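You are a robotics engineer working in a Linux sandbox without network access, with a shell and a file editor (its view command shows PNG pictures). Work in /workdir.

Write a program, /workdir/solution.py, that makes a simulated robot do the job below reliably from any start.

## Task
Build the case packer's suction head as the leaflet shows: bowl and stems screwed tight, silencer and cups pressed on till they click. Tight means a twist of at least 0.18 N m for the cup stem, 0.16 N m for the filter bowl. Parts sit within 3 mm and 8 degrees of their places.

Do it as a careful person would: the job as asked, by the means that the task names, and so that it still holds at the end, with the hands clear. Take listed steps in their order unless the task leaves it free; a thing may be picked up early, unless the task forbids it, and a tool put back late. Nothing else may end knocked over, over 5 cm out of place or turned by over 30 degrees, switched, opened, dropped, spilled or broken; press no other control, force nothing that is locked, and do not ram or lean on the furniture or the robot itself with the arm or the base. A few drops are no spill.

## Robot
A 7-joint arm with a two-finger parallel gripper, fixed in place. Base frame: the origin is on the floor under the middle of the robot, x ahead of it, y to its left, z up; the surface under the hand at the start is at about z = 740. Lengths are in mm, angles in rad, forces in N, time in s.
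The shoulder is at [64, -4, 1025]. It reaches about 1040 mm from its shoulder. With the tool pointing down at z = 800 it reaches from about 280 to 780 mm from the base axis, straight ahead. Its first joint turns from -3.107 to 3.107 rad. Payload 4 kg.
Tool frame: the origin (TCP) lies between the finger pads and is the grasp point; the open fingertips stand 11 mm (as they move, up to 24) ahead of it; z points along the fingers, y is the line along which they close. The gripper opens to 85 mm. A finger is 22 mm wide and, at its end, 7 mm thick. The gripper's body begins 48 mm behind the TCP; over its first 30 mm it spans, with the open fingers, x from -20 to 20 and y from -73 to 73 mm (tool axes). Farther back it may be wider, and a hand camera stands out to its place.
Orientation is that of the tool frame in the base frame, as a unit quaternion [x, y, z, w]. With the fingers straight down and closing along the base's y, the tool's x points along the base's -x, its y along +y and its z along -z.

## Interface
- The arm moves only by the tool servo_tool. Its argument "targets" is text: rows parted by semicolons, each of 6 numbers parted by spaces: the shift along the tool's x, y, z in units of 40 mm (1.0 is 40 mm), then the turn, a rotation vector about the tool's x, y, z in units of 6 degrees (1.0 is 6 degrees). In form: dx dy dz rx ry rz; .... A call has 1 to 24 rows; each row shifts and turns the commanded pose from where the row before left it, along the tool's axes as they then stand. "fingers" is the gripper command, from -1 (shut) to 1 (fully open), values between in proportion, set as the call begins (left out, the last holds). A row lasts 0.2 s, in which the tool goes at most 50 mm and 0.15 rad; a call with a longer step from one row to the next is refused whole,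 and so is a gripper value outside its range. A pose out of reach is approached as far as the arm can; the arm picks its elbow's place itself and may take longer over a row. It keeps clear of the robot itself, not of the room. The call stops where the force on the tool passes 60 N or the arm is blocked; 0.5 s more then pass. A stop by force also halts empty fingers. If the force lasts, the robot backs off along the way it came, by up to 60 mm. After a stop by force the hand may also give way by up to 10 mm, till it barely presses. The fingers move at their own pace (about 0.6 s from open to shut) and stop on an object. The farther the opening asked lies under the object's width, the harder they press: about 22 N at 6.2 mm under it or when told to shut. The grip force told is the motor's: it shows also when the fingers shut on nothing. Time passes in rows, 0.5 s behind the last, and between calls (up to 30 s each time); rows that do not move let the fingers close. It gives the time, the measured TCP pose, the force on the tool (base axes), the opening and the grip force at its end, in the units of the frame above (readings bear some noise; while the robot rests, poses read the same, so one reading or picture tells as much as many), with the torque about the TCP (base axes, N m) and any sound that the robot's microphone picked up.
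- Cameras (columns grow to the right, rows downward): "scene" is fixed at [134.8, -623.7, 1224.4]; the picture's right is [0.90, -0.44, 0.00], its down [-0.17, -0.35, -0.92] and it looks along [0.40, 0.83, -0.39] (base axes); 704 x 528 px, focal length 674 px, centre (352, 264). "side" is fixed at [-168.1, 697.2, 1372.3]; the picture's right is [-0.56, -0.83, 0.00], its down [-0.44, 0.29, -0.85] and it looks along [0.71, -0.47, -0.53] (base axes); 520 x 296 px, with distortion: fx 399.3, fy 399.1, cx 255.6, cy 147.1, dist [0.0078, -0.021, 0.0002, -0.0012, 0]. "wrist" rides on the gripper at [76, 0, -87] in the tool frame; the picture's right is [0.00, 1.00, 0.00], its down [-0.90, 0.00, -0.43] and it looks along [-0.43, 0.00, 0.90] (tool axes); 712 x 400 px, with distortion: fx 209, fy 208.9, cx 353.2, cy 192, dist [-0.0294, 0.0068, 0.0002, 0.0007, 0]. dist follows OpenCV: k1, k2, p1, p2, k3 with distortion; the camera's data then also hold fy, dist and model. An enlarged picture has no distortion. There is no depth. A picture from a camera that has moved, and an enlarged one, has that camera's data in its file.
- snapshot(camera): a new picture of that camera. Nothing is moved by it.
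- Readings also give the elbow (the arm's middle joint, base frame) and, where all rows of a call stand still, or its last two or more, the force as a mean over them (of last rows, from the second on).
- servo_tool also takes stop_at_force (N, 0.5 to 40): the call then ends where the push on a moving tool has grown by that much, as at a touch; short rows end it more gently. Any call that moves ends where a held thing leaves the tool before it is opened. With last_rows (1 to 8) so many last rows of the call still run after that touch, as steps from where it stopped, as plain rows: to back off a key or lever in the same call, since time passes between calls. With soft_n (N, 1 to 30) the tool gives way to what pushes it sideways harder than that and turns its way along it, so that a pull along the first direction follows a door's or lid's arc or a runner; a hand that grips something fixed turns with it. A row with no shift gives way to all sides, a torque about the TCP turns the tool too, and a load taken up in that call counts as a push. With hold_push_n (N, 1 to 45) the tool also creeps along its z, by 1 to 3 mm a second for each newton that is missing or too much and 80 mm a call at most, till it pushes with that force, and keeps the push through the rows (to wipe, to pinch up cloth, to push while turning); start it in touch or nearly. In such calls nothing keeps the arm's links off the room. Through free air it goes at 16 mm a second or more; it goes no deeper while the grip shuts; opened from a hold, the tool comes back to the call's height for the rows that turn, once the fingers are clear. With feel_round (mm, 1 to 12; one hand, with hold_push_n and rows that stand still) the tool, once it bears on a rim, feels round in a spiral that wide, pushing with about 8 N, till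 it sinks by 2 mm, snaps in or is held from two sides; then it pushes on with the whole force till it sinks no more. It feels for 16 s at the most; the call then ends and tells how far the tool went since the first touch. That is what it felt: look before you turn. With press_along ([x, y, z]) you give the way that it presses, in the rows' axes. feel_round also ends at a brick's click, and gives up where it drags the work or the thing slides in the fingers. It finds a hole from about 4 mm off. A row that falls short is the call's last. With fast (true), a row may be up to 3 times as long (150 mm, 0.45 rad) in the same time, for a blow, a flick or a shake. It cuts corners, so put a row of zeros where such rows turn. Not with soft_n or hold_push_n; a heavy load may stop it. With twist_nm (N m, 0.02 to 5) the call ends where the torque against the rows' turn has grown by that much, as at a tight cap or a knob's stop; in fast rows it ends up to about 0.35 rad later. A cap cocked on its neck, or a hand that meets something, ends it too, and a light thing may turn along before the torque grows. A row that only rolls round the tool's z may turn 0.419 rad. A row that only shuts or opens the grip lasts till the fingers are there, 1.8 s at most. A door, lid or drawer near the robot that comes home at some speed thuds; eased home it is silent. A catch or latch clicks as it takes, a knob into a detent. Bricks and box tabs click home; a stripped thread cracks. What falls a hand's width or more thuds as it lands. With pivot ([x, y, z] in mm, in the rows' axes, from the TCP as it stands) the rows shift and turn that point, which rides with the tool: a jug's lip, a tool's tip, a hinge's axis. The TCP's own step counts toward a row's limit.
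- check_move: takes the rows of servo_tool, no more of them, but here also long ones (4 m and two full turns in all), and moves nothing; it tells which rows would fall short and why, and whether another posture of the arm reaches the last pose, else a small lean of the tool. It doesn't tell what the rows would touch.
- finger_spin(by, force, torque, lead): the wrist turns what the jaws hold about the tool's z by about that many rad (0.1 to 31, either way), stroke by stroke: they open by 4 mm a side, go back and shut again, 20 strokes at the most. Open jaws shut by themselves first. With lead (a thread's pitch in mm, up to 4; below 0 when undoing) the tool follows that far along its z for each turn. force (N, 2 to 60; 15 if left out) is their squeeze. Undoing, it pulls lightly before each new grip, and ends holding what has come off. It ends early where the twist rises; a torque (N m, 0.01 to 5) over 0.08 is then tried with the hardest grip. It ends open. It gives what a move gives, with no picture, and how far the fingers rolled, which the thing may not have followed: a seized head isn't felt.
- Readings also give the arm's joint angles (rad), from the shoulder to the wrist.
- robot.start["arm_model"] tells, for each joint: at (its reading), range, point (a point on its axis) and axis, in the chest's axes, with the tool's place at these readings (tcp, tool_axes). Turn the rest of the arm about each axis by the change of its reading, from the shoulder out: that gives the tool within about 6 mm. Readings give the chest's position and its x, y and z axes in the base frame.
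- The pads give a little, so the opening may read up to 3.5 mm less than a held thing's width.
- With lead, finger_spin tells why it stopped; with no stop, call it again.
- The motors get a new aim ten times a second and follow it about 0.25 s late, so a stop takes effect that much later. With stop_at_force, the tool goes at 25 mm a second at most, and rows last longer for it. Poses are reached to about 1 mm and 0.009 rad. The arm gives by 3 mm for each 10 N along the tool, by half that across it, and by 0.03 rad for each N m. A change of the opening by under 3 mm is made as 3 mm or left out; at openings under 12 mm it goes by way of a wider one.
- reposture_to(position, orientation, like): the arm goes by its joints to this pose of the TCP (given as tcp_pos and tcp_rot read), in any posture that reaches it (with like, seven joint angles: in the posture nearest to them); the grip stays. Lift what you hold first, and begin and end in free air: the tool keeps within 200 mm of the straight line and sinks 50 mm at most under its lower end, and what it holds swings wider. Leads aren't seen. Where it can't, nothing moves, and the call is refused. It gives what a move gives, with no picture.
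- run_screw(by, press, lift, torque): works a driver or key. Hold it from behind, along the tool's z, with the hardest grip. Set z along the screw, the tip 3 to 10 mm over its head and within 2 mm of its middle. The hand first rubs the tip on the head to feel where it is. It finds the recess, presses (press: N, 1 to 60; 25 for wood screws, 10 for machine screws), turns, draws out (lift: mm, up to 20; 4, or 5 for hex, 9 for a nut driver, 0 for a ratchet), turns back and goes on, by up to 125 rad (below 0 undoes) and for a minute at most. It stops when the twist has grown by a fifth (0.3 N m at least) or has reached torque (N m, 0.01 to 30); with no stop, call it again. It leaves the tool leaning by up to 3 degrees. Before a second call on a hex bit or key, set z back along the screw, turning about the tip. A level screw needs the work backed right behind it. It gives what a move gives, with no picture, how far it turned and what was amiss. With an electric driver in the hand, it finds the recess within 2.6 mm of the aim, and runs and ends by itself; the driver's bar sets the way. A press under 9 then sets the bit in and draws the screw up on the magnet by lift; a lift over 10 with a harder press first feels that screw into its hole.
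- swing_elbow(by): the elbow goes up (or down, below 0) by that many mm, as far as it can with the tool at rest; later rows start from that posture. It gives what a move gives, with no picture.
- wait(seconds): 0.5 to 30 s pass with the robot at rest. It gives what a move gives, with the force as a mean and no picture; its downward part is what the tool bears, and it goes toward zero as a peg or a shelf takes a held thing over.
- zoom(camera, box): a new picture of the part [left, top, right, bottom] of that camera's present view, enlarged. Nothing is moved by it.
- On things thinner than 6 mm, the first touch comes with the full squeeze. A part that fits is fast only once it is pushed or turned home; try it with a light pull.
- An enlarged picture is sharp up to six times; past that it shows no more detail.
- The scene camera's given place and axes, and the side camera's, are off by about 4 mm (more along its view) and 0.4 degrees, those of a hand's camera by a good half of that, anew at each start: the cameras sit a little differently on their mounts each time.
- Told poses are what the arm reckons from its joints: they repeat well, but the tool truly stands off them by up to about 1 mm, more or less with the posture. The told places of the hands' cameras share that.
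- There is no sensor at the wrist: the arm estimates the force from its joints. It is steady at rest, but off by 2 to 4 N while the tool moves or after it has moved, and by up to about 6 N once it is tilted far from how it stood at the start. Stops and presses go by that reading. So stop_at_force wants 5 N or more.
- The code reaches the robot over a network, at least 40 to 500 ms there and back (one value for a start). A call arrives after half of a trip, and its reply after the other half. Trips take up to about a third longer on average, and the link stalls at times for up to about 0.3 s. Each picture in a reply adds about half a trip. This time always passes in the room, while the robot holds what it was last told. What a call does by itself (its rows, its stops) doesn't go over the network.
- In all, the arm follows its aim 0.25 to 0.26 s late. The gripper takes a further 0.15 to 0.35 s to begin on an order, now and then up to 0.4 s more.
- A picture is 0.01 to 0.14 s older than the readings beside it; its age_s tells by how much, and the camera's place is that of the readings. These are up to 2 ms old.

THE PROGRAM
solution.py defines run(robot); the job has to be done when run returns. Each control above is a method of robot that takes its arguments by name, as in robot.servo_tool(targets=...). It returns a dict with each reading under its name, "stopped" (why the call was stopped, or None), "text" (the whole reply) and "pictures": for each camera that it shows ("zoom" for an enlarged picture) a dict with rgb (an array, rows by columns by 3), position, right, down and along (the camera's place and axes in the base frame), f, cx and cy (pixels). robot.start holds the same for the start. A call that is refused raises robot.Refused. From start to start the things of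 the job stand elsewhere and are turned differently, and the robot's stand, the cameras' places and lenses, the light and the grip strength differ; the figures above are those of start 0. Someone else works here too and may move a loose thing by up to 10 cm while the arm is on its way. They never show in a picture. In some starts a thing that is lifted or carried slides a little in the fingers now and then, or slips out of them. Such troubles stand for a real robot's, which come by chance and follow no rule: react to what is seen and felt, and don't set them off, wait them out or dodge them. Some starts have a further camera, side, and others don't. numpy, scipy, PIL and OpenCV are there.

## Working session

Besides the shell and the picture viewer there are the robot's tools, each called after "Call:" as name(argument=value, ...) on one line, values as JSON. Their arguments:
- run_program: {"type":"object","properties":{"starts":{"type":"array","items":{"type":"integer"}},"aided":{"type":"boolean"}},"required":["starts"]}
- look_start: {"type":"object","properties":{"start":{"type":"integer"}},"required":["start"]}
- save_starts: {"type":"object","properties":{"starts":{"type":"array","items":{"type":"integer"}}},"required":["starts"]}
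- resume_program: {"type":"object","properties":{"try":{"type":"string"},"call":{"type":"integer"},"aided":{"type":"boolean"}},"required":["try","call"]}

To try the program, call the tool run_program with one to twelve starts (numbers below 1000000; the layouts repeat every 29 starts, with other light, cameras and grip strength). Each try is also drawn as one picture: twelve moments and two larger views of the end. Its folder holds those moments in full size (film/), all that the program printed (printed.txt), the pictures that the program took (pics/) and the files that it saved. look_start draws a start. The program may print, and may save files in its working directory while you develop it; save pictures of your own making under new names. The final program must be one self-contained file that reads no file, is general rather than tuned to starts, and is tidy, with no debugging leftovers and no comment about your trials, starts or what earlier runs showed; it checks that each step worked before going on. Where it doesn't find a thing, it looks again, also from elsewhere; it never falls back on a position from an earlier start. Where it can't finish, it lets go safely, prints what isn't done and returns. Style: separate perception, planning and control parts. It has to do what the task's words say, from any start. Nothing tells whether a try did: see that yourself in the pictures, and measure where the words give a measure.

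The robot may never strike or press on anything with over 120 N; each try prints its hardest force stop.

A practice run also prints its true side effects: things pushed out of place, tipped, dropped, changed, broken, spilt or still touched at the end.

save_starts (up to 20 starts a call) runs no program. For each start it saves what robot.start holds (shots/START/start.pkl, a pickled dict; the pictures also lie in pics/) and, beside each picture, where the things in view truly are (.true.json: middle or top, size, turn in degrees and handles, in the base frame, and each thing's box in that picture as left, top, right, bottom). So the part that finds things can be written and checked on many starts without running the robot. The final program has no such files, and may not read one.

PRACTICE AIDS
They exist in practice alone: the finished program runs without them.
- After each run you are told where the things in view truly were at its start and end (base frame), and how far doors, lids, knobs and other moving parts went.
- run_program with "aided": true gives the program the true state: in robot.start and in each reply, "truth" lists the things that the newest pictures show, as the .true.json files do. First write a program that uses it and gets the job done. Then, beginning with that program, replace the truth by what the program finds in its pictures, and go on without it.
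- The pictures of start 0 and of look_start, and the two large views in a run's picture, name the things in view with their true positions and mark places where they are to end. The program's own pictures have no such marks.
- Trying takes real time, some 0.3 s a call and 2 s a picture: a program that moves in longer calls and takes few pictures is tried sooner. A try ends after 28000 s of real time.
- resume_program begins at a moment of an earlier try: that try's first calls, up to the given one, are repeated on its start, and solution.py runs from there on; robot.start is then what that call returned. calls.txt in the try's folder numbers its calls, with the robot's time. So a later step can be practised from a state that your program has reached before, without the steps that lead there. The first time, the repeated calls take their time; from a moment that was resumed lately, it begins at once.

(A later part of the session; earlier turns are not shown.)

Call:
run_program(starts=[6,7,8,9,10,11,12,13,14,15,16,17])

```text
start 6: the program ran to its end; ended at 1671 s after 652 calls; force stops 0; side effects: none; picture: runs/024_start6/film.png
truly, at the start (base frame, mm): spacer ring middle [598.0, 386.0, 744.0], turned -112.0 degrees; dust strainer middle [470.0, -313.0, 749.0], turned -119.0 degrees; spacer ring middle [664.0, 411.0, 744.0], turned 170.0 degrees; dust strainer middle [714.0, -80.0, 749.0], turned -151.0 degrees; spacer ring middle [743.0, 342.0, 744.0], turned -21.0 degrees; dust strainer middle [546.0, -351.0, 749.0], turned -161.0 degrees; spacer ring middle [441.0, 301.0, 744.0], turned -156.0 degrees; dust strainer middle [558.0, -175.0, 749.0], turned 121.0 degrees; filter element middle [727.0, -35.0, 758.0], turned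 -63.0 degrees; cup stem middle [806.0, 243.0, 752.0], turned 76.0 degrees; suction cup middle [639.0, -321.0, 759.0], turned -44.0 degrees; cup stem middle [632.0, 197.0, 752.0], turned 88.0 degrees; suction cup middle [498.0, -492.0, 759.0], turned -156.0 degrees; cup stem middle [467.0, 434.0, 752.0], turned -173.0 degrees; suction cup middle [715.0, -222.0, 759.0], turned -11.0 degrees; cup stem middle [703.0, 259.0, 752.0], turned 121.0 degrees
truly, at the end (base frame, mm): spacer ring middle [638.0, 88.0, 792.0], turned -93.0 degrees; dust strainer middle [551.0, -88.0, 847.0], turned -92.0 degrees; spacer ring middle [552.0, -87.0, 792.0], turned -173.0 degrees; dust strainer middle [638.0, 88.0, 847.0], turned -120.0 degrees; spacer ring middle [637.0, -88.0, 792.0], turned -147.0 degrees; dust strainer middle [638.0, -89.0, 847.0], turned -134.0 degrees; spacer ring middle [552.0, 88.0, 792.0], turned 116.0 degrees; dust strainer middle [553.0, 88.0, 847.0], turned 150.0 degrees; filter element middle [595.0, 28.0, 806.0], turned -28.0 degrees; cup stem middle [638.0, -88.0, 821.0], turned -40.0 degrees; suction cup middle [552.0, 88.0, 852.0], turned -5.0 degrees; cup stem middle [638.0, 88.0, 821.0], turned -21.0 degrees; suction cup middle [638.0, -88.0, 852.0], turned -117.0 degrees; cup stem middle [552.0, 88.0, 821.0], turned 79.0 degrees; suction cup middle [552.0, -88.0, 852.0], turned -3.0 degrees; cup stem middle [552.0, -88.0, 821.0], turned 69.0 degrees
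[171] Setback: it found no way there; nothing moved.
[183] Setback: it found no way there; nothing moved.
[263] Setback: the part slipped in the fingers.
[288] Setback: the fingers did not close on the spacer ring.
[299] Setback: the fingers did not close on the spacer ring.
[310] Setback: the fingers did not close on the spacer ring.
[375] Setback: the part slipped in the fingers.
[467] Setback: the part slipped in the fingers.
[652] The suction head is built.
real 1545 s, cpu 133 s

start 7: the program ran to its end; ended at 1870 s after 514 calls; force stops 0; side effects: none; picture: runs/024_start7/film.png
truly, at the start (base frame, mm): spacer ring middle [599.0, 131.0, 744.0], turned 16.0 degrees; dust strainer middle [535.0, -435.0, 749.0], turned 175.0 degrees; spacer ring middle [622.0, 270.0, 744.0], turned -8.0 degrees; dust strainer middle [488.0, -496.0, 749.0], turned -52.0 degrees; spacer ring middle [770.0, -210.0, 744.0], turned 136.0 degrees; dust strainer middle [486.0, -241.0, 749.0], turned 119.0 degrees; spacer ring middle [775.0, 4.0, 744.0], turned -90.0 degrees; filter element middle [467.0, 236.0, 758.0], turned -131.0 degrees; cup stem middle [828.0, 199.0, 752.0], turned -93.0 degrees; suction cup middle [587.0, -353.0, 759.0], turned 91.0 degrees; cup stem middle [535.0, 319.0, 752.0], turned -104.0 degrees; suction cup middle [436.0, -487.0, 759.0], turned -146.0 degrees; cup stem middle [702.0, 225.0, 752.0], turned -143.0 degrees; suction cup middle [530.0, -285.0, 759.0], turned -3.0 degrees; cup stem middle [860.0, 102.0, 752.0], turned 36.0 degrees; suction cup middle [450.0, -374.0, 759.0], turned -106.0 degrees
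truly, at the end (base frame, mm): spacer ring middle [602.0, -62.0, 792.0], turned -51.0 degrees; dust strainer middle [688.0, -62.0, 847.0], turned -148.0 degrees; spacer ring middle [688.0, -62.0, 792.0], turned 18.0 degrees; dust strainer middle [603.0, -238.0, 847.0], turned -26.0 degrees; spacer ring middle [688.0, -238.0, 792.0], turned 99.0 degrees; dust strainer middle [603.0, -62.0, 847.0], turned 141.0 degrees; spacer ring middle [601.0, -238.0, 792.0], turned -41.0 degrees; dust strainer middle [688.0, -238.0, 847.0], turned 137.0 degrees; filter element middle [646.0, -122.0, 806.0], turned -178.0 degrees; cup stem middle [688.0, -62.0, 821.0], turned -93.0 degrees; suction cup middle [602.0, -62.0, 852.0], turned 118.0 degrees; cup stem middle [602.0, -238.0, 821.0], turned -128.0 degrees; suction cup middle [688.0, -238.0, 852.0], turned -115.0 degrees; cup stem middle [602.0, -62.0, 821.0], turned 75.0 degrees; suction cup middle [688.0, -62.0, 852.0], turned 30.0 degrees; cup stem middle [688.0, -238.0, 821.0], turned 72.0 degrees
[514] The suction head is built.
real 1681 s, cpu 111 s

start 8: the program ran to its end; ended at 549 s after 227 calls; force stops 0; side effects: none; picture: runs/024_start8/film.png
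truly, at the start (base frame, mm): spacer ring middle [864.0, 235.0, 744.0], turned -64.0 degrees; dust strainer middle [737.0, -230.0, 749.0], turned 11.0 degrees; spacer ring middle [561.0, 387.0, 744.0], turned -67.0 degrees; dust strainer middle [451.0, -322.0, 749.0], turned 41.0 degrees; spacer ring middle [555.0, 308.0, 744.0], turned 171.0 degrees; dust strainer middle [510.0, -316.0, 749.0], turned 63.0 degrees; spacer ring middle [722.0, 96.0, 744.0], turned -9.0 degrees; filter element middle [740.0, 47.0, 758.0], turned -139.0 degrees; cup stem middle [586.0, 435.0, 752.0], turned 94.0 degrees; suction cup middle [636.0, -201.0, 759.0], turned 61.0 degrees; cup stem middle [767.0, 162.0, 752.0], turned -1.0 degrees; suction cup middle [351.0, -258.0, 759.0], turned 69.0 degrees; cup stem middle [671.0, 180.0, 752.0], turned -96.0 degrees; suction cup middle [756.0, -323.0, 759.0], turned 35.0 degrees; cup stem middle [704.0, 292.0, 752.0], turned 161.0 degrees; suction cup middle [480.0, -175.0, 759.0], turned -4.0 degrees
truly, at the end (base frame, mm): spacer ring middle [602.0, -89.0, 792.0], turned -22.0 degrees; dust strainer middle [737.0, -230.0, 749.0], turned 11.0 degrees; spacer ring middle [687.0, 88.0, 792.0], turned -66.0 degrees; dust strainer middle [451.0, -322.0, 749.0], turned 41.0 degrees; spacer ring middle [603.0, 88.0, 792.0], turned 93.0 degrees; dust strainer middle [510.0, -316.0, 749.0], turned 63.0 degrees; spacer ring middle [722.0, 96.0, 744.0], turned -9.0 degrees; dust strainer middle [724.0, 3.0, 749.0], turned 52.0 degrees; filter element middle [646.0, 28.0, 806.0], turned -140.0 degrees; cup stem middle [586.0, 435.0, 752.0], turned 94.0 degrees; suction cup middle [636.0, -201.0, 759.0], turned 61.0 degrees; cup stem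 middle [767.0, 162.0, 752.0], turned -1.0 degrees; suction cup middle [351.0, -258.0, 759.0], turned 69.0 degrees; cup stem middle [671.0, 180.0, 752.0], turned -96.0 degrees; suction cup middle [756.0, -323.0, 759.0], turned 35.0 degrees; cup stem middle [704.0, 292.0, 752.0], turned 161.0 degrees
[225] Stopped: no spacer ring was found within reach.
[227] Not mounted: spacer ring, cup stem, cup stem, cup stem, cup stem, dust strainer, dust strainer, dust strainer, dust strainer, suction cup, suction cup, suction cup, suction cup.
real 615 s, cpu 80 s

start 9: the program ran to its end; ended at 1355 s after 484 calls; force stops 0; side effects: none; picture: runs/024_start9/film.png
truly, at the start (base frame, mm): spacer ring middle [672.0, 67.0, 744.0], turned -3.0 degrees; dust strainer middle [618.0, -346.0, 749.0], turned -82.0 degrees; spacer ring middle [494.0, -242.0, 744.0], turned 89.0 degrees; dust strainer middle [679.0, -391.0, 749.0], turned -144.0 degrees; spacer ring middle [352.0, 105.0, 744.0], turned -49.0 degrees; dust strainer middle [749.0, -433.0, 749.0], turned 53.0 degrees; spacer ring middle [685.0, -22.0, 744.0], turned 39.0 degrees; dust strainer middle [797.0, -536.0, 749.0], turned -32.0 degrees; filter element middle [422.0, 139.0, 758.0], turned -98.0 degrees; cup stem middle [486.0, -109.0, 752.0], turned -167.0 degrees; suction cup middle [496.0, -567.0, 759.0], turned -54.0 degrees; cup stem middle [711.0, 162.0, 752.0], turned -145.0 degrees; suction cup middle [419.0, -337.0, 759.0], turned -153.0 degrees; cup stem middle [604.0, 103.0, 752.0], turned -44.0 degrees; suction cup middle [559.0, -459.0, 759.0], turned 90.0 degrees; cup stem middle [619.0, 189.0, 752.0], turned 126.0 degrees
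truly, at the end (base frame, mm): spacer ring middle [552.0, -63.0, 792.0], turned -60.0 degrees; dust strainer middle [552.0, -62.0, 847.0], turned -57.0 degrees; spacer ring middle [638.0, -237.0, 792.0], turned 36.0 degrees; dust strainer middle [639.0, -62.0, 847.0], turned -119.0 degrees; spacer ring middle [552.0, -238.0, 792.0], turned -21.0 degrees; dust strainer middle [552.0, -238.0, 847.0], turned 91.0 degrees; spacer ring middle [638.0, -62.0, 792.0], turned 80.0 degrees; dust strainer middle [638.0, -239.0, 847.0], turned -18.0 degrees; filter element middle [596.0, -122.0, 806.0], turned -131.0 degrees; cup stem middle [638.0, -238.0, 821.0], turned 60.0 degrees; suction cup middle [638.0, -238.0, 852.0], turned -22.0 degrees; cup stem middle [638.0, -62.0, 821.0], turned -94.0 degrees; suction cup middle [638.0, -62.0, 852.0], turned -115.0 degrees; cup stem middle [552.0, -62.0, 821.0], turned -108.0 degrees; suction cup middle [552.0, -62.0, 852.0], turned 137.0 degrees; cup stem middle [552.0, -238.0, 821.0], turned 51.0 degrees
[484] The suction head is built.
real 1217 s, cpu 67 s

start 10: the program ran to its end; ended at 1456 s after 501 calls; force stops 0; side effects: none; picture: runs/024_start10/film.png
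truly, at the start (base frame, mm): spacer ring middle [675.0, 519.0, 744.0], turned -135.0 degrees; dust strainer middle [500.0, -67.0, 749.0], turned -77.0 degrees; spacer ring middle [483.0, 147.0, 744.0], turned 33.0 degrees; dust strainer middle [417.0, -330.0, 749.0], turned 52.0 degrees; spacer ring middle [516.0, 364.0, 744.0], turned 124.0 degrees; dust strainer middle [515.0, -13.0, 749.0], turned -50.0 degrees; spacer ring middle [586.0, 489.0, 744.0], turned -68.0 degrees; dust strainer middle [633.0, -289.0, 749.0], turned -10.0 degrees; filter element middle [408.0, 431.0, 758.0], turned -34.0 degrees; cup stem middle [476.0, 274.0, 752.0], turned 159.0 degrees; suction cup middle [462.0, -18.0, 759.0], turned 92.0 degrees; cup stem middle [564.0, 415.0, 752.0], turned -3.0 degrees; suction cup middle [706.0, -250.0, 759.0], turned -144.0 degrees; cup stem middle [579.0, 321.0, 752.0], turned 121.0 degrees; suction cup middle [804.0, -323.0, 759.0], turned -13.0 degrees; cup stem middle [576.0, 594.0, 752.0], turned 67.0 degrees
truly, at the end (base frame, mm): spacer ring middle [639.0, 12.0, 792.0], turned 140.0 degrees; dust strainer middle [552.0, 188.0, 847.0], turned -46.0 degrees; spacer ring middle [553.0, 188.0, 792.0], turned -40.0 degrees; dust strainer middle [551.0, 12.0, 847.0], turned 92.0 degrees; spacer ring middle [639.0, 188.0, 792.0], turned 133.0 degrees; dust strainer middle [639.0, 12.0, 847.0], turned -63.0 degrees; spacer ring middle [553.0, 12.0, 792.0], turned -64.0 degrees; dust strainer middle [638.0, 188.0, 847.0], turned 34.0 degrees; filter element middle [596.0, 128.0, 806.0], turned -71.0 degrees; cup stem middle [552.0, 188.0, 821.0], turned 115.0 degrees; suction cup middle [638.0, 188.0, 852.0], turned 118.0 degrees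; cup stem middle [552.0, 12.0, 821.0], turned -99.0 degrees; suction cup middle [552.0, 12.0, 852.0], turned -127.0 degrees; cup stem middle [638.0, 188.0, 821.0], turned 114.0 degrees; suction cup middle [638.0, 12.0, 852.0], turned 8.0 degrees; cup stem middle [638.0, 12.0, 821.0], turned 78.0 degrees
[387] Setback: the part slipped in the fingers.
[501] The suction head is built.
real 1264 s, cpu 68 s

start 11: the program ran to its end; ended at 1749 s after 497 calls; force stops 0; side effects: none; picture: runs/024_start11/film.png
truly, at the start (base frame, mm): spacer ring middle [481.0, 2.0, 744.0], turned -74.0 degrees; dust strainer middle [416.0, 0.0, 749.0], turned 45.0 degrees; spacer ring middle [510.0, 76.0, 744.0], turned 108.0 degrees; dust strainer middle [492.0, -172.0, 749.0], turned 14.0 degrees; spacer ring middle [570.0, 311.0, 744.0], turned -82.0 degrees; dust strainer middle [418.0, -431.0, 749.0], turned -121.0 degrees; spacer ring middle [616.0, 197.0, 744.0], turned 108.0 degrees; dust strainer middle [705.0, -55.0, 749.0], turned -60.0 degrees; filter element middle [592.0, 436.0, 758.0], turned -52.0 degrees; cup stem middle [436.0, 351.0, 752.0], turned 87.0 degrees; suction cup middle [782.0, -283.0, 759.0], turned -179.0 degrees; cup stem middle [404.0, 87.0, 752.0], turned 17.0 degrees; suction cup middle [507.0, -329.0, 759.0], turned -33.0 degrees; cup stem middle [649.0, 260.0, 752.0], turned 51.0 degrees; suction cup middle [615.0, -221.0, 759.0], turned 90.0 degrees; cup stem middle [508.0, 296.0, 752.0], turned 10.0 degrees
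truly, at the end (base frame, mm): spacer ring middle [551.0, 88.0, 792.0], turned -110.0 degrees; dust strainer middle [639.0, 88.0, 847.0], turned 53.0 degrees; spacer ring middle [638.0, -88.0, 792.0], turned 86.0 degrees; dust strainer middle [552.0, -88.0, 847.0], turned 25.0 degrees; spacer ring middle [552.0, -88.0, 792.0], turned -60.0 degrees; dust strainer middle [638.0, -88.0, 847.0], turned -66.0 degrees; spacer ring middle [638.0, 88.0, 792.0], turned 141.0 degrees; dust strainer middle [552.0, 88.0, 847.0], turned -45.0 degrees; filter element middle [595.0, 28.0, 806.0], turned -88.0 degrees; cup stem middle [638.0, 88.0, 821.0], turned 89.0 degrees; suction cup middle [638.0, -88.0, 852.0], turned -152.0 degrees; cup stem middle [552.0, 88.0, 821.0], turned 75.0 degrees; suction cup middle [552.0, -88.0, 852.0], turned -9.0 degrees; cup stem middle [638.0, -88.0, 821.0], turned 68.0 degrees; suction cup middle [638.0, 88.0, 852.0], turned 135.0 degrees; cup stem middle [552.0, -88.0, 821.0], turned 101.0 degrees
[102] Setback: the fingers met something.
[231] Setback: the arm did not get to a pose.
[497] The suction head is built.
real 1532 s, cpu 72 s

start 12: the program ran to its end; ended at 1604 s after 512 calls; force stops 0; side effects: none; picture: runs/024_start12/film.png
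truly, at the start (base frame, mm): spacer ring middle [718.0, -45.0, 744.0], turned -8.0 degrees; dust strainer middle [717.0, -409.0, 749.0], turned -8.0 degrees; spacer ring middle [538.0, 338.0, 744.0], turned 91.0 degrees; dust strainer middle [588.0, -264.0, 749.0], turned 28.0 degrees; spacer ring middle [554.0, 151.0, 744.0], turned 58.0 degrees; dust strainer middle [704.0, -242.0, 749.0], turned -92.0 degrees; spacer ring middle [476.0, 70.0, 744.0], turned -108.0 degrees; dust strainer middle [711.0, -193.0, 749.0], turned 10.0 degrees; filter element middle [652.0, 244.0, 758.0], turned -75.0 degrees; cup stem middle [486.0, 201.0, 752.0], turned 148.0 degrees; suction cup middle [526.0, -324.0, 759.0], turned -142.0 degrees; cup stem middle [684.0, 362.0, 752.0], turned 100.0 degrees; suction cup middle [769.0, -274.0, 759.0], turned 77.0 degrees; cup stem middle [419.0, 68.0, 752.0], turned 27.0 degrees; suction cup middle [497.0, -467.0, 759.0], turned 115.0 degrees; cup stem middle [691.0, 91.0, 752.0], turned -69.0 degrees
truly, at the end (base frame, mm): spacer ring middle [551.0, -139.0, 792.0], turned 44.0 degrees; dust strainer middle [638.0, -139.0, 847.0], turned 11.0 degrees; spacer ring middle [637.0, -138.0, 792.0], turned 13.0 degrees; dust strainer middle [552.0, 37.0, 847.0], turned 59.0 degrees; spacer ring middle [638.0, 37.0, 792.0], turned 83.0 degrees; dust strainer middle [638.0, 37.0, 847.0], turned -68.0 degrees; spacer ring middle [552.0, 37.0, 792.0], turned -158.0 degrees; dust strainer middle [552.0, -139.0, 847.0], turned 26.0 degrees; filter element middle [595.0, -23.0, 806.0], turned -100.0 degrees; cup stem middle [552.0, 38.0, 821.0], turned 66.0 degrees; suction cup middle [638.0, 38.0, 852.0], turned -104.0 degrees; cup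 stem middle [638.0, -138.0, 821.0], turned 6.0 degrees; suction cup middle [638.0, -138.0, 852.0], turned 89.0 degrees; cup stem middle [638.0, 38.0, 821.0], turned 83.0 degrees; suction cup middle [552.0, -138.0, 852.0], turned 154.0 degrees; cup stem middle [552.0, -138.0, 821.0], turned 44.0 degrees
[512] The suction head is built.
real 1374 s, cpu 97 s

start 13: the program ran to its end; ended at 1495 s after 499 calls; force stops 0; side effects: none; picture: runs/024_start13/film.png
truly, at the start (base frame, mm): spacer ring middle [499.0, 41.0, 744.0], turned -31.0 degrees; dust strainer middle [549.0, -135.0, 749.0], turned -69.0 degrees; spacer ring middle [430.0, 3.0, 744.0], turned 11.0 degrees; dust strainer middle [574.0, -199.0, 749.0], turned -133.0 degrees; spacer ring middle [722.0, 266.0, 744.0], turned -132.0 degrees; dust strainer middle [567.0, -77.0, 749.0], turned 36.0 degrees; spacer ring middle [837.0, 268.0, 744.0], turned -109.0 degrees; dust strainer middle [680.0, -200.0, 749.0], turned -40.0 degrees; filter element middle [735.0, -56.0, 758.0], turned -91.0 degrees; cup stem middle [686.0, 370.0, 752.0], turned -120.0 degrees; suction cup middle [487.0, -193.0, 759.0], turned -70.0 degrees; cup stem middle [747.0, 206.0, 752.0], turned 119.0 degrees; suction cup middle [735.0, -393.0, 759.0], turned 152.0 degrees; cup stem middle [743.0, 68.0, 752.0], turned -74.0 degrees; suction cup middle [426.0, -273.0, 759.0], turned 157.0 degrees; cup stem middle [611.0, 385.0, 752.0], turned 176.0 degrees
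truly, at the end (base frame, mm): spacer ring middle [603.0, 88.0, 792.0], turned -87.0 degrees; dust strainer middle [602.0, -89.0, 847.0], turned -76.0 degrees; spacer ring middle [688.0, 88.0, 792.0], turned 63.0 degrees; dust strainer middle [688.0, 88.0, 847.0], turned -104.0 degrees; spacer ring middle [602.0, -87.0, 792.0], turned -103.0 degrees; dust strainer middle [688.0, -88.0, 847.0], turned 20.0 degrees; spacer ring middle [688.0, -87.0, 792.0], turned 178.0 degrees; dust strainer middle [602.0, 89.0, 847.0], turned -14.0 degrees; filter element middle [646.0, 28.0, 806.0], turned -83.0 degrees; cup stem middle [602.0, 88.0, 821.0], turned -107.0 degrees; suction cup middle [602.0, 88.0, 852.0], turned -34.0 degrees; cup stem middle [688.0, 88.0, 821.0], turned 85.0 degrees; suction cup middle [688.0, -88.0, 852.0], turned 172.0 degrees; cup stem middle [688.0, -88.0, 821.0], turned -109.0 degrees; suction cup middle [688.0, 88.0, 852.0], turned -160.0 degrees; cup stem middle [602.0, -88.0, 821.0], turned 68.0 degrees
[499] The suction head is built.
real 1315 s, cpu 74 s

start 14: the program ran to its end; ended at 1617 s after 563 calls; force stops 0; side effects: none; picture: runs/024_start14/film.png
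truly, at the start (base frame, mm): spacer ring middle [545.0, 220.0, 744.0], turned 13.0 degrees; spacer ring middle [717.0, 231.0, 744.0], turned 65.0 degrees; dust strainer middle [660.0, -264.0, 749.0], turned -97.0 degrees; spacer ring middle [616.0, 353.0, 744.0], turned 45.0 degrees; dust strainer middle [662.0, 168.0, 749.0], turned 132.0 degrees; spacer ring middle [491.0, 108.0, 744.0], turned -65.0 degrees; dust strainer middle [617.0, -169.0, 749.0], turned 115.0 degrees; filter element middle [460.0, -42.0, 758.0], turned 165.0 degrees; cup stem middle [439.0, 344.0, 752.0], turned 38.0 degrees; suction cup middle [685.0, -192.0, 759.0], turned 149.0 degrees; cup stem middle [639.0, 249.0, 752.0], turned -146.0 degrees; suction cup middle [392.0, -103.0, 759.0], turned 39.0 degrees; cup stem middle [643.0, 411.0, 752.0], turned -177.0 degrees; suction cup middle [655.0, -496.0, 759.0], turned -9.0 degrees; cup stem middle [691.0, 100.0, 752.0], turned 158.0 degrees; suction cup middle [783.0, -266.0, 759.0], turned -22.0 degrees
truly, at the end (base frame, mm): spacer ring middle [638.0, 89.0, 792.0], turned 44.0 degrees; dust strainer middle [552.0, 89.0, 847.0], turned -54.0 degrees; spacer ring middle [638.0, -88.0, 792.0], turned 3.0 degrees; dust strainer middle [552.0, -88.0, 847.0], turned -84.0 degrees; spacer ring middle [552.0, -88.0, 792.0], turned 62.0 degrees; dust strainer middle [638.0, 88.0, 847.0], turned 125.0 degrees; spacer ring middle [552.0, 88.0, 792.0], turned -129.0 degrees; dust strainer middle [639.0, -88.0, 847.0], turned 153.0 degrees; filter element middle [596.0, 28.0, 806.0], turned 174.0 degrees; cup stem middle [552.0, 88.0, 821.0], turned 71.0 degrees; suction cup middle [552.0, 88.0, 852.0], turned 176.0 degrees; cup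 stem middle [638.0, 88.0, 821.0], turned -166.0 degrees; suction cup middle [638.0, 88.0, 852.0], turned 66.0 degrees; cup stem middle [552.0, -88.0, 821.0], turned 73.0 degrees; suction cup middle [638.0, -88.0, 852.0], turned 27.0 degrees; cup stem middle [638.0, -88.0, 821.0], turned 66.0 degrees
[227] Setback: the part slipped in the fingers.
[532] Setback: the part slipped in the fingers.
[563] The suction head is built.
real 1548 s, cpu 125 s

start 15: the program ran to its end; ended at 1506 s after 474 calls; force stops 0; side effects: none; picture: runs/024_start15/film.png
truly, at the start (base frame, mm): spacer ring middle [458.0, -183.0, 744.0], turned 112.0 degrees; dust strainer middle [523.0, -427.0, 749.0], turned 102.0 degrees; spacer ring middle [457.0, -59.0, 744.0], turned 106.0 degrees; dust strainer middle [650.0, -418.0, 749.0], turned -36.0 degrees; spacer ring middle [520.0, 219.0, 744.0], turned -77.0 degrees; dust strainer middle [617.0, -328.0, 749.0], turned -93.0 degrees; spacer ring middle [694.0, -133.0, 744.0], turned 31.0 degrees; dust strainer middle [653.0, -505.0, 749.0], turned 142.0 degrees; filter element middle [616.0, 35.0, 758.0], turned 23.0 degrees; cup stem middle [635.0, 105.0, 752.0], turned -90.0 degrees; suction cup middle [552.0, -348.0, 759.0], turned -120.0 degrees; cup stem middle [449.0, 114.0, 752.0], turned 87.0 degrees; suction cup middle [485.0, -361.0, 759.0], turned -65.0 degrees; cup stem middle [479.0, 278.0, 752.0], turned -74.0 degrees; suction cup middle [542.0, -603.0, 759.0], turned -117.0 degrees; cup stem middle [690.0, -5.0, 752.0], turned -146.0 degrees
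truly, at the end (base frame, mm): spacer ring middle [553.0, -62.0, 792.0], turned 85.0 degrees; dust strainer middle [638.0, -62.0, 847.0], turned 138.0 degrees; spacer ring middle [638.0, -62.0, 792.0], turned 167.0 degrees; dust strainer middle [552.0, -238.0, 847.0], turned -27.0 degrees; spacer ring middle [638.0, -239.0, 792.0], turned -158.0 degrees; dust strainer middle [553.0, -62.0, 847.0], turned -70.0 degrees; spacer ring middle [552.0, -237.0, 792.0], turned 78.0 degrees; dust strainer middle [638.0, -238.0, 847.0], turned 161.0 degrees; filter element middle [595.0, -122.0, 806.0], turned 6.0 degrees; cup stem middle [552.0, -62.0, 821.0], turned -110.0 degrees; suction cup middle [552.0, -62.0, 852.0], turned -91.0 degrees; cup stem middle [552.0, -238.0, 821.0], turned -2.0 degrees; suction cup middle [638.0, -62.0, 852.0], turned -32.0 degrees; cup stem middle [638.0, -238.0, 821.0], turned -126.0 degrees; suction cup middle [638.0, -238.0, 852.0], turned -94.0 degrees; cup stem middle [638.0, -62.0, 821.0], turned -40.0 degrees
[474] The suction head is built.
real 1295 s, cpu 65 s

start 16: the program ran to its end; ended at 1646 s after 630 calls; force stops 0; side effects: none; picture: runs/024_start16/film.png
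truly, at the start (base frame, mm): spacer ring middle [514.0, 263.0, 744.0], turned 9.0 degrees; dust strainer middle [518.0, -204.0, 749.0], turned -130.0 degrees; spacer ring middle [613.0, 318.0, 744.0], turned 56.0 degrees; dust strainer middle [522.0, -447.0, 749.0], turned 153.0 degrees; spacer ring middle [657.0, 77.0, 744.0], turned 20.0 degrees; dust strainer middle [552.0, -336.0, 749.0], turned 24.0 degrees; spacer ring middle [648.0, 237.0, 744.0], turned -19.0 degrees; dust strainer middle [542.0, -570.0, 749.0], turned -64.0 degrees; filter element middle [549.0, 176.0, 758.0], turned -3.0 degrees; cup stem middle [426.0, -115.0, 752.0], turned 83.0 degrees; suction cup middle [572.0, -460.0, 759.0], turned 66.0 degrees; cup stem middle [794.0, 141.0, 752.0], turned 94.0 degrees; suction cup middle [366.0, -412.0, 759.0], turned 8.0 degrees; cup stem middle [682.0, -16.0, 752.0], turned -58.0 degrees; suction cup middle [416.0, -182.0, 759.0], turned 34.0 degrees; cup stem middle [531.0, 34.0, 752.0], turned 79.0 degrees
truly, at the end (base frame, mm): spacer ring middle [638.0, -62.0, 792.0], turned 32.0 degrees; dust strainer middle [637.0, -238.0, 847.0], turned -158.0 degrees; spacer ring middle [553.0, -238.0, 792.0], turned 85.0 degrees; dust strainer middle [637.0, -62.0, 847.0], turned -169.0 degrees; spacer ring middle [552.0, -63.0, 792.0], turned -39.0 degrees; dust strainer middle [552.0, -62.0, 847.0], turned 51.0 degrees; spacer ring middle [638.0, -238.0, 792.0], turned -92.0 degrees; dust strainer middle [551.0, -238.0, 847.0], turned -40.0 degrees; filter element middle [595.0, -122.0, 806.0], turned -36.0 degrees; cup stem middle [638.0, -62.0, 821.0], turned 37.0 degrees; suction cup middle [552.0, -238.0, 852.0], turned 82.0 degrees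; cup stem middle [638.0, -238.0, 821.0], turned 55.0 degrees; suction cup middle [638.0, -62.0, 852.0], turned 56.0 degrees; cup stem middle [552.0, -238.0, 821.0], turned -130.0 degrees; suction cup middle [552.0, -62.0, 852.0], turned 57.0 degrees; cup stem middle [552.0, -62.0, 821.0], turned 71.0 degrees
[81] Setback: the part slipped in the fingers.
[180] Setback: the spacer ring has moved in the fingers.
[225] Setback: it found no way there; nothing moved.
[353] Setback: the part slipped in the fingers.
[630] The suction head is built.
real 1495 s, cpu 127 s

start 17: the program ran to its end; ended at 1360 s after 485 calls; force stops 0; side effects: none; picture: runs/024_start17/film.png
truly, at the start (base frame, mm): spacer ring middle [634.0, 474.0, 744.0], turned -69.0 degrees; dust strainer middle [526.0, -157.0, 749.0], turned -72.0 degrees; spacer ring middle [621.0, 407.0, 744.0], turned 171.0 degrees; dust strainer middle [695.0, -4.0, 749.0], turned -29.0 degrees; spacer ring middle [468.0, 107.0, 744.0], turned -170.0 degrees; dust strainer middle [449.0, 56.0, 749.0], turned -99.0 degrees; spacer ring middle [503.0, 161.0, 744.0], turned 117.0 degrees; dust strainer middle [433.0, 146.0, 749.0], turned 35.0 degrees; filter element middle [685.0, 209.0, 758.0], turned 24.0 degrees; cup stem middle [539.0, 401.0, 752.0], turned -163.0 degrees; suction cup middle [505.0, -207.0, 759.0], turned -173.0 degrees; cup stem middle [473.0, 334.0, 752.0], turned 12.0 degrees; suction cup middle [380.0, -47.0, 759.0], turned -156.0 degrees; cup stem middle [694.0, 394.0, 752.0], turned -141.0 degrees; suction cup middle [575.0, -84.0, 759.0], turned 27.0 degrees; cup stem middle [304.0, 513.0, 752.0], turned 102.0 degrees
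truly, at the end (base frame, mm): spacer ring middle [638.0, 112.0, 792.0], turned -157.0 degrees; dust strainer middle [638.0, 112.0, 847.0], turned -72.0 degrees; spacer ring middle [638.0, 288.0, 792.0], turned 178.0 degrees; dust strainer middle [553.0, 288.0, 847.0], turned 2.0 degrees; spacer ring middle [553.0, 289.0, 792.0], turned 133.0 degrees; dust strainer middle [552.0, 112.0, 847.0], turned -95.0 degrees; spacer ring middle [552.0, 113.0, 792.0], turned 151.0 degrees; dust strainer middle [638.0, 289.0, 847.0], turned 41.0 degrees; filter element middle [595.0, 228.0, 806.0], turned 44.0 degrees; cup stem middle [552.0, 112.0, 821.0], turned 91.0 degrees; suction cup middle [552.0, 112.0, 852.0], turned -132.0 degrees; cup stem middle [638.0, 288.0, 821.0], turned -78.0 degrees; suction cup middle [638.0, 288.0, 852.0], turned -120.0 degrees; cup stem middle [638.0, 112.0, 821.0], turned 83.0 degrees; suction cup middle [552.0, 288.0, 852.0], turned 66.0 degrees; cup stem middle [552.0, 288.0, 821.0], turned 78.0 degrees
[376] Setback: the suction cup has moved in the fingers.
[485] The suction head is built.
real 1263 s, cpu 68 s
```

```bash
cd /workdir; wc -l dev/src/*.py; ls runs | tail -20
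```

```text
   95 dev/src/a_geom.py
  268 dev/src/b_model.py
   83 dev/src/c_view.py
  215 dev/src/d_edges.py
  215 dev/src/e_detect.py
  168 dev/src/f_room.py
  462 dev/src/g_plan.py
  185 dev/src/h_arm.py
  460 dev/src/i_job.py
 2151 total
020_start5
020_start6
020_start7
020_start8
020_start9
021_start5
022_start5
023_start5
024_start10
024_start11
024_start12
024_start13
024_start14
024_start15
024_start16
024_start17
024_start6
024_start7
024_start8
024_start9
```

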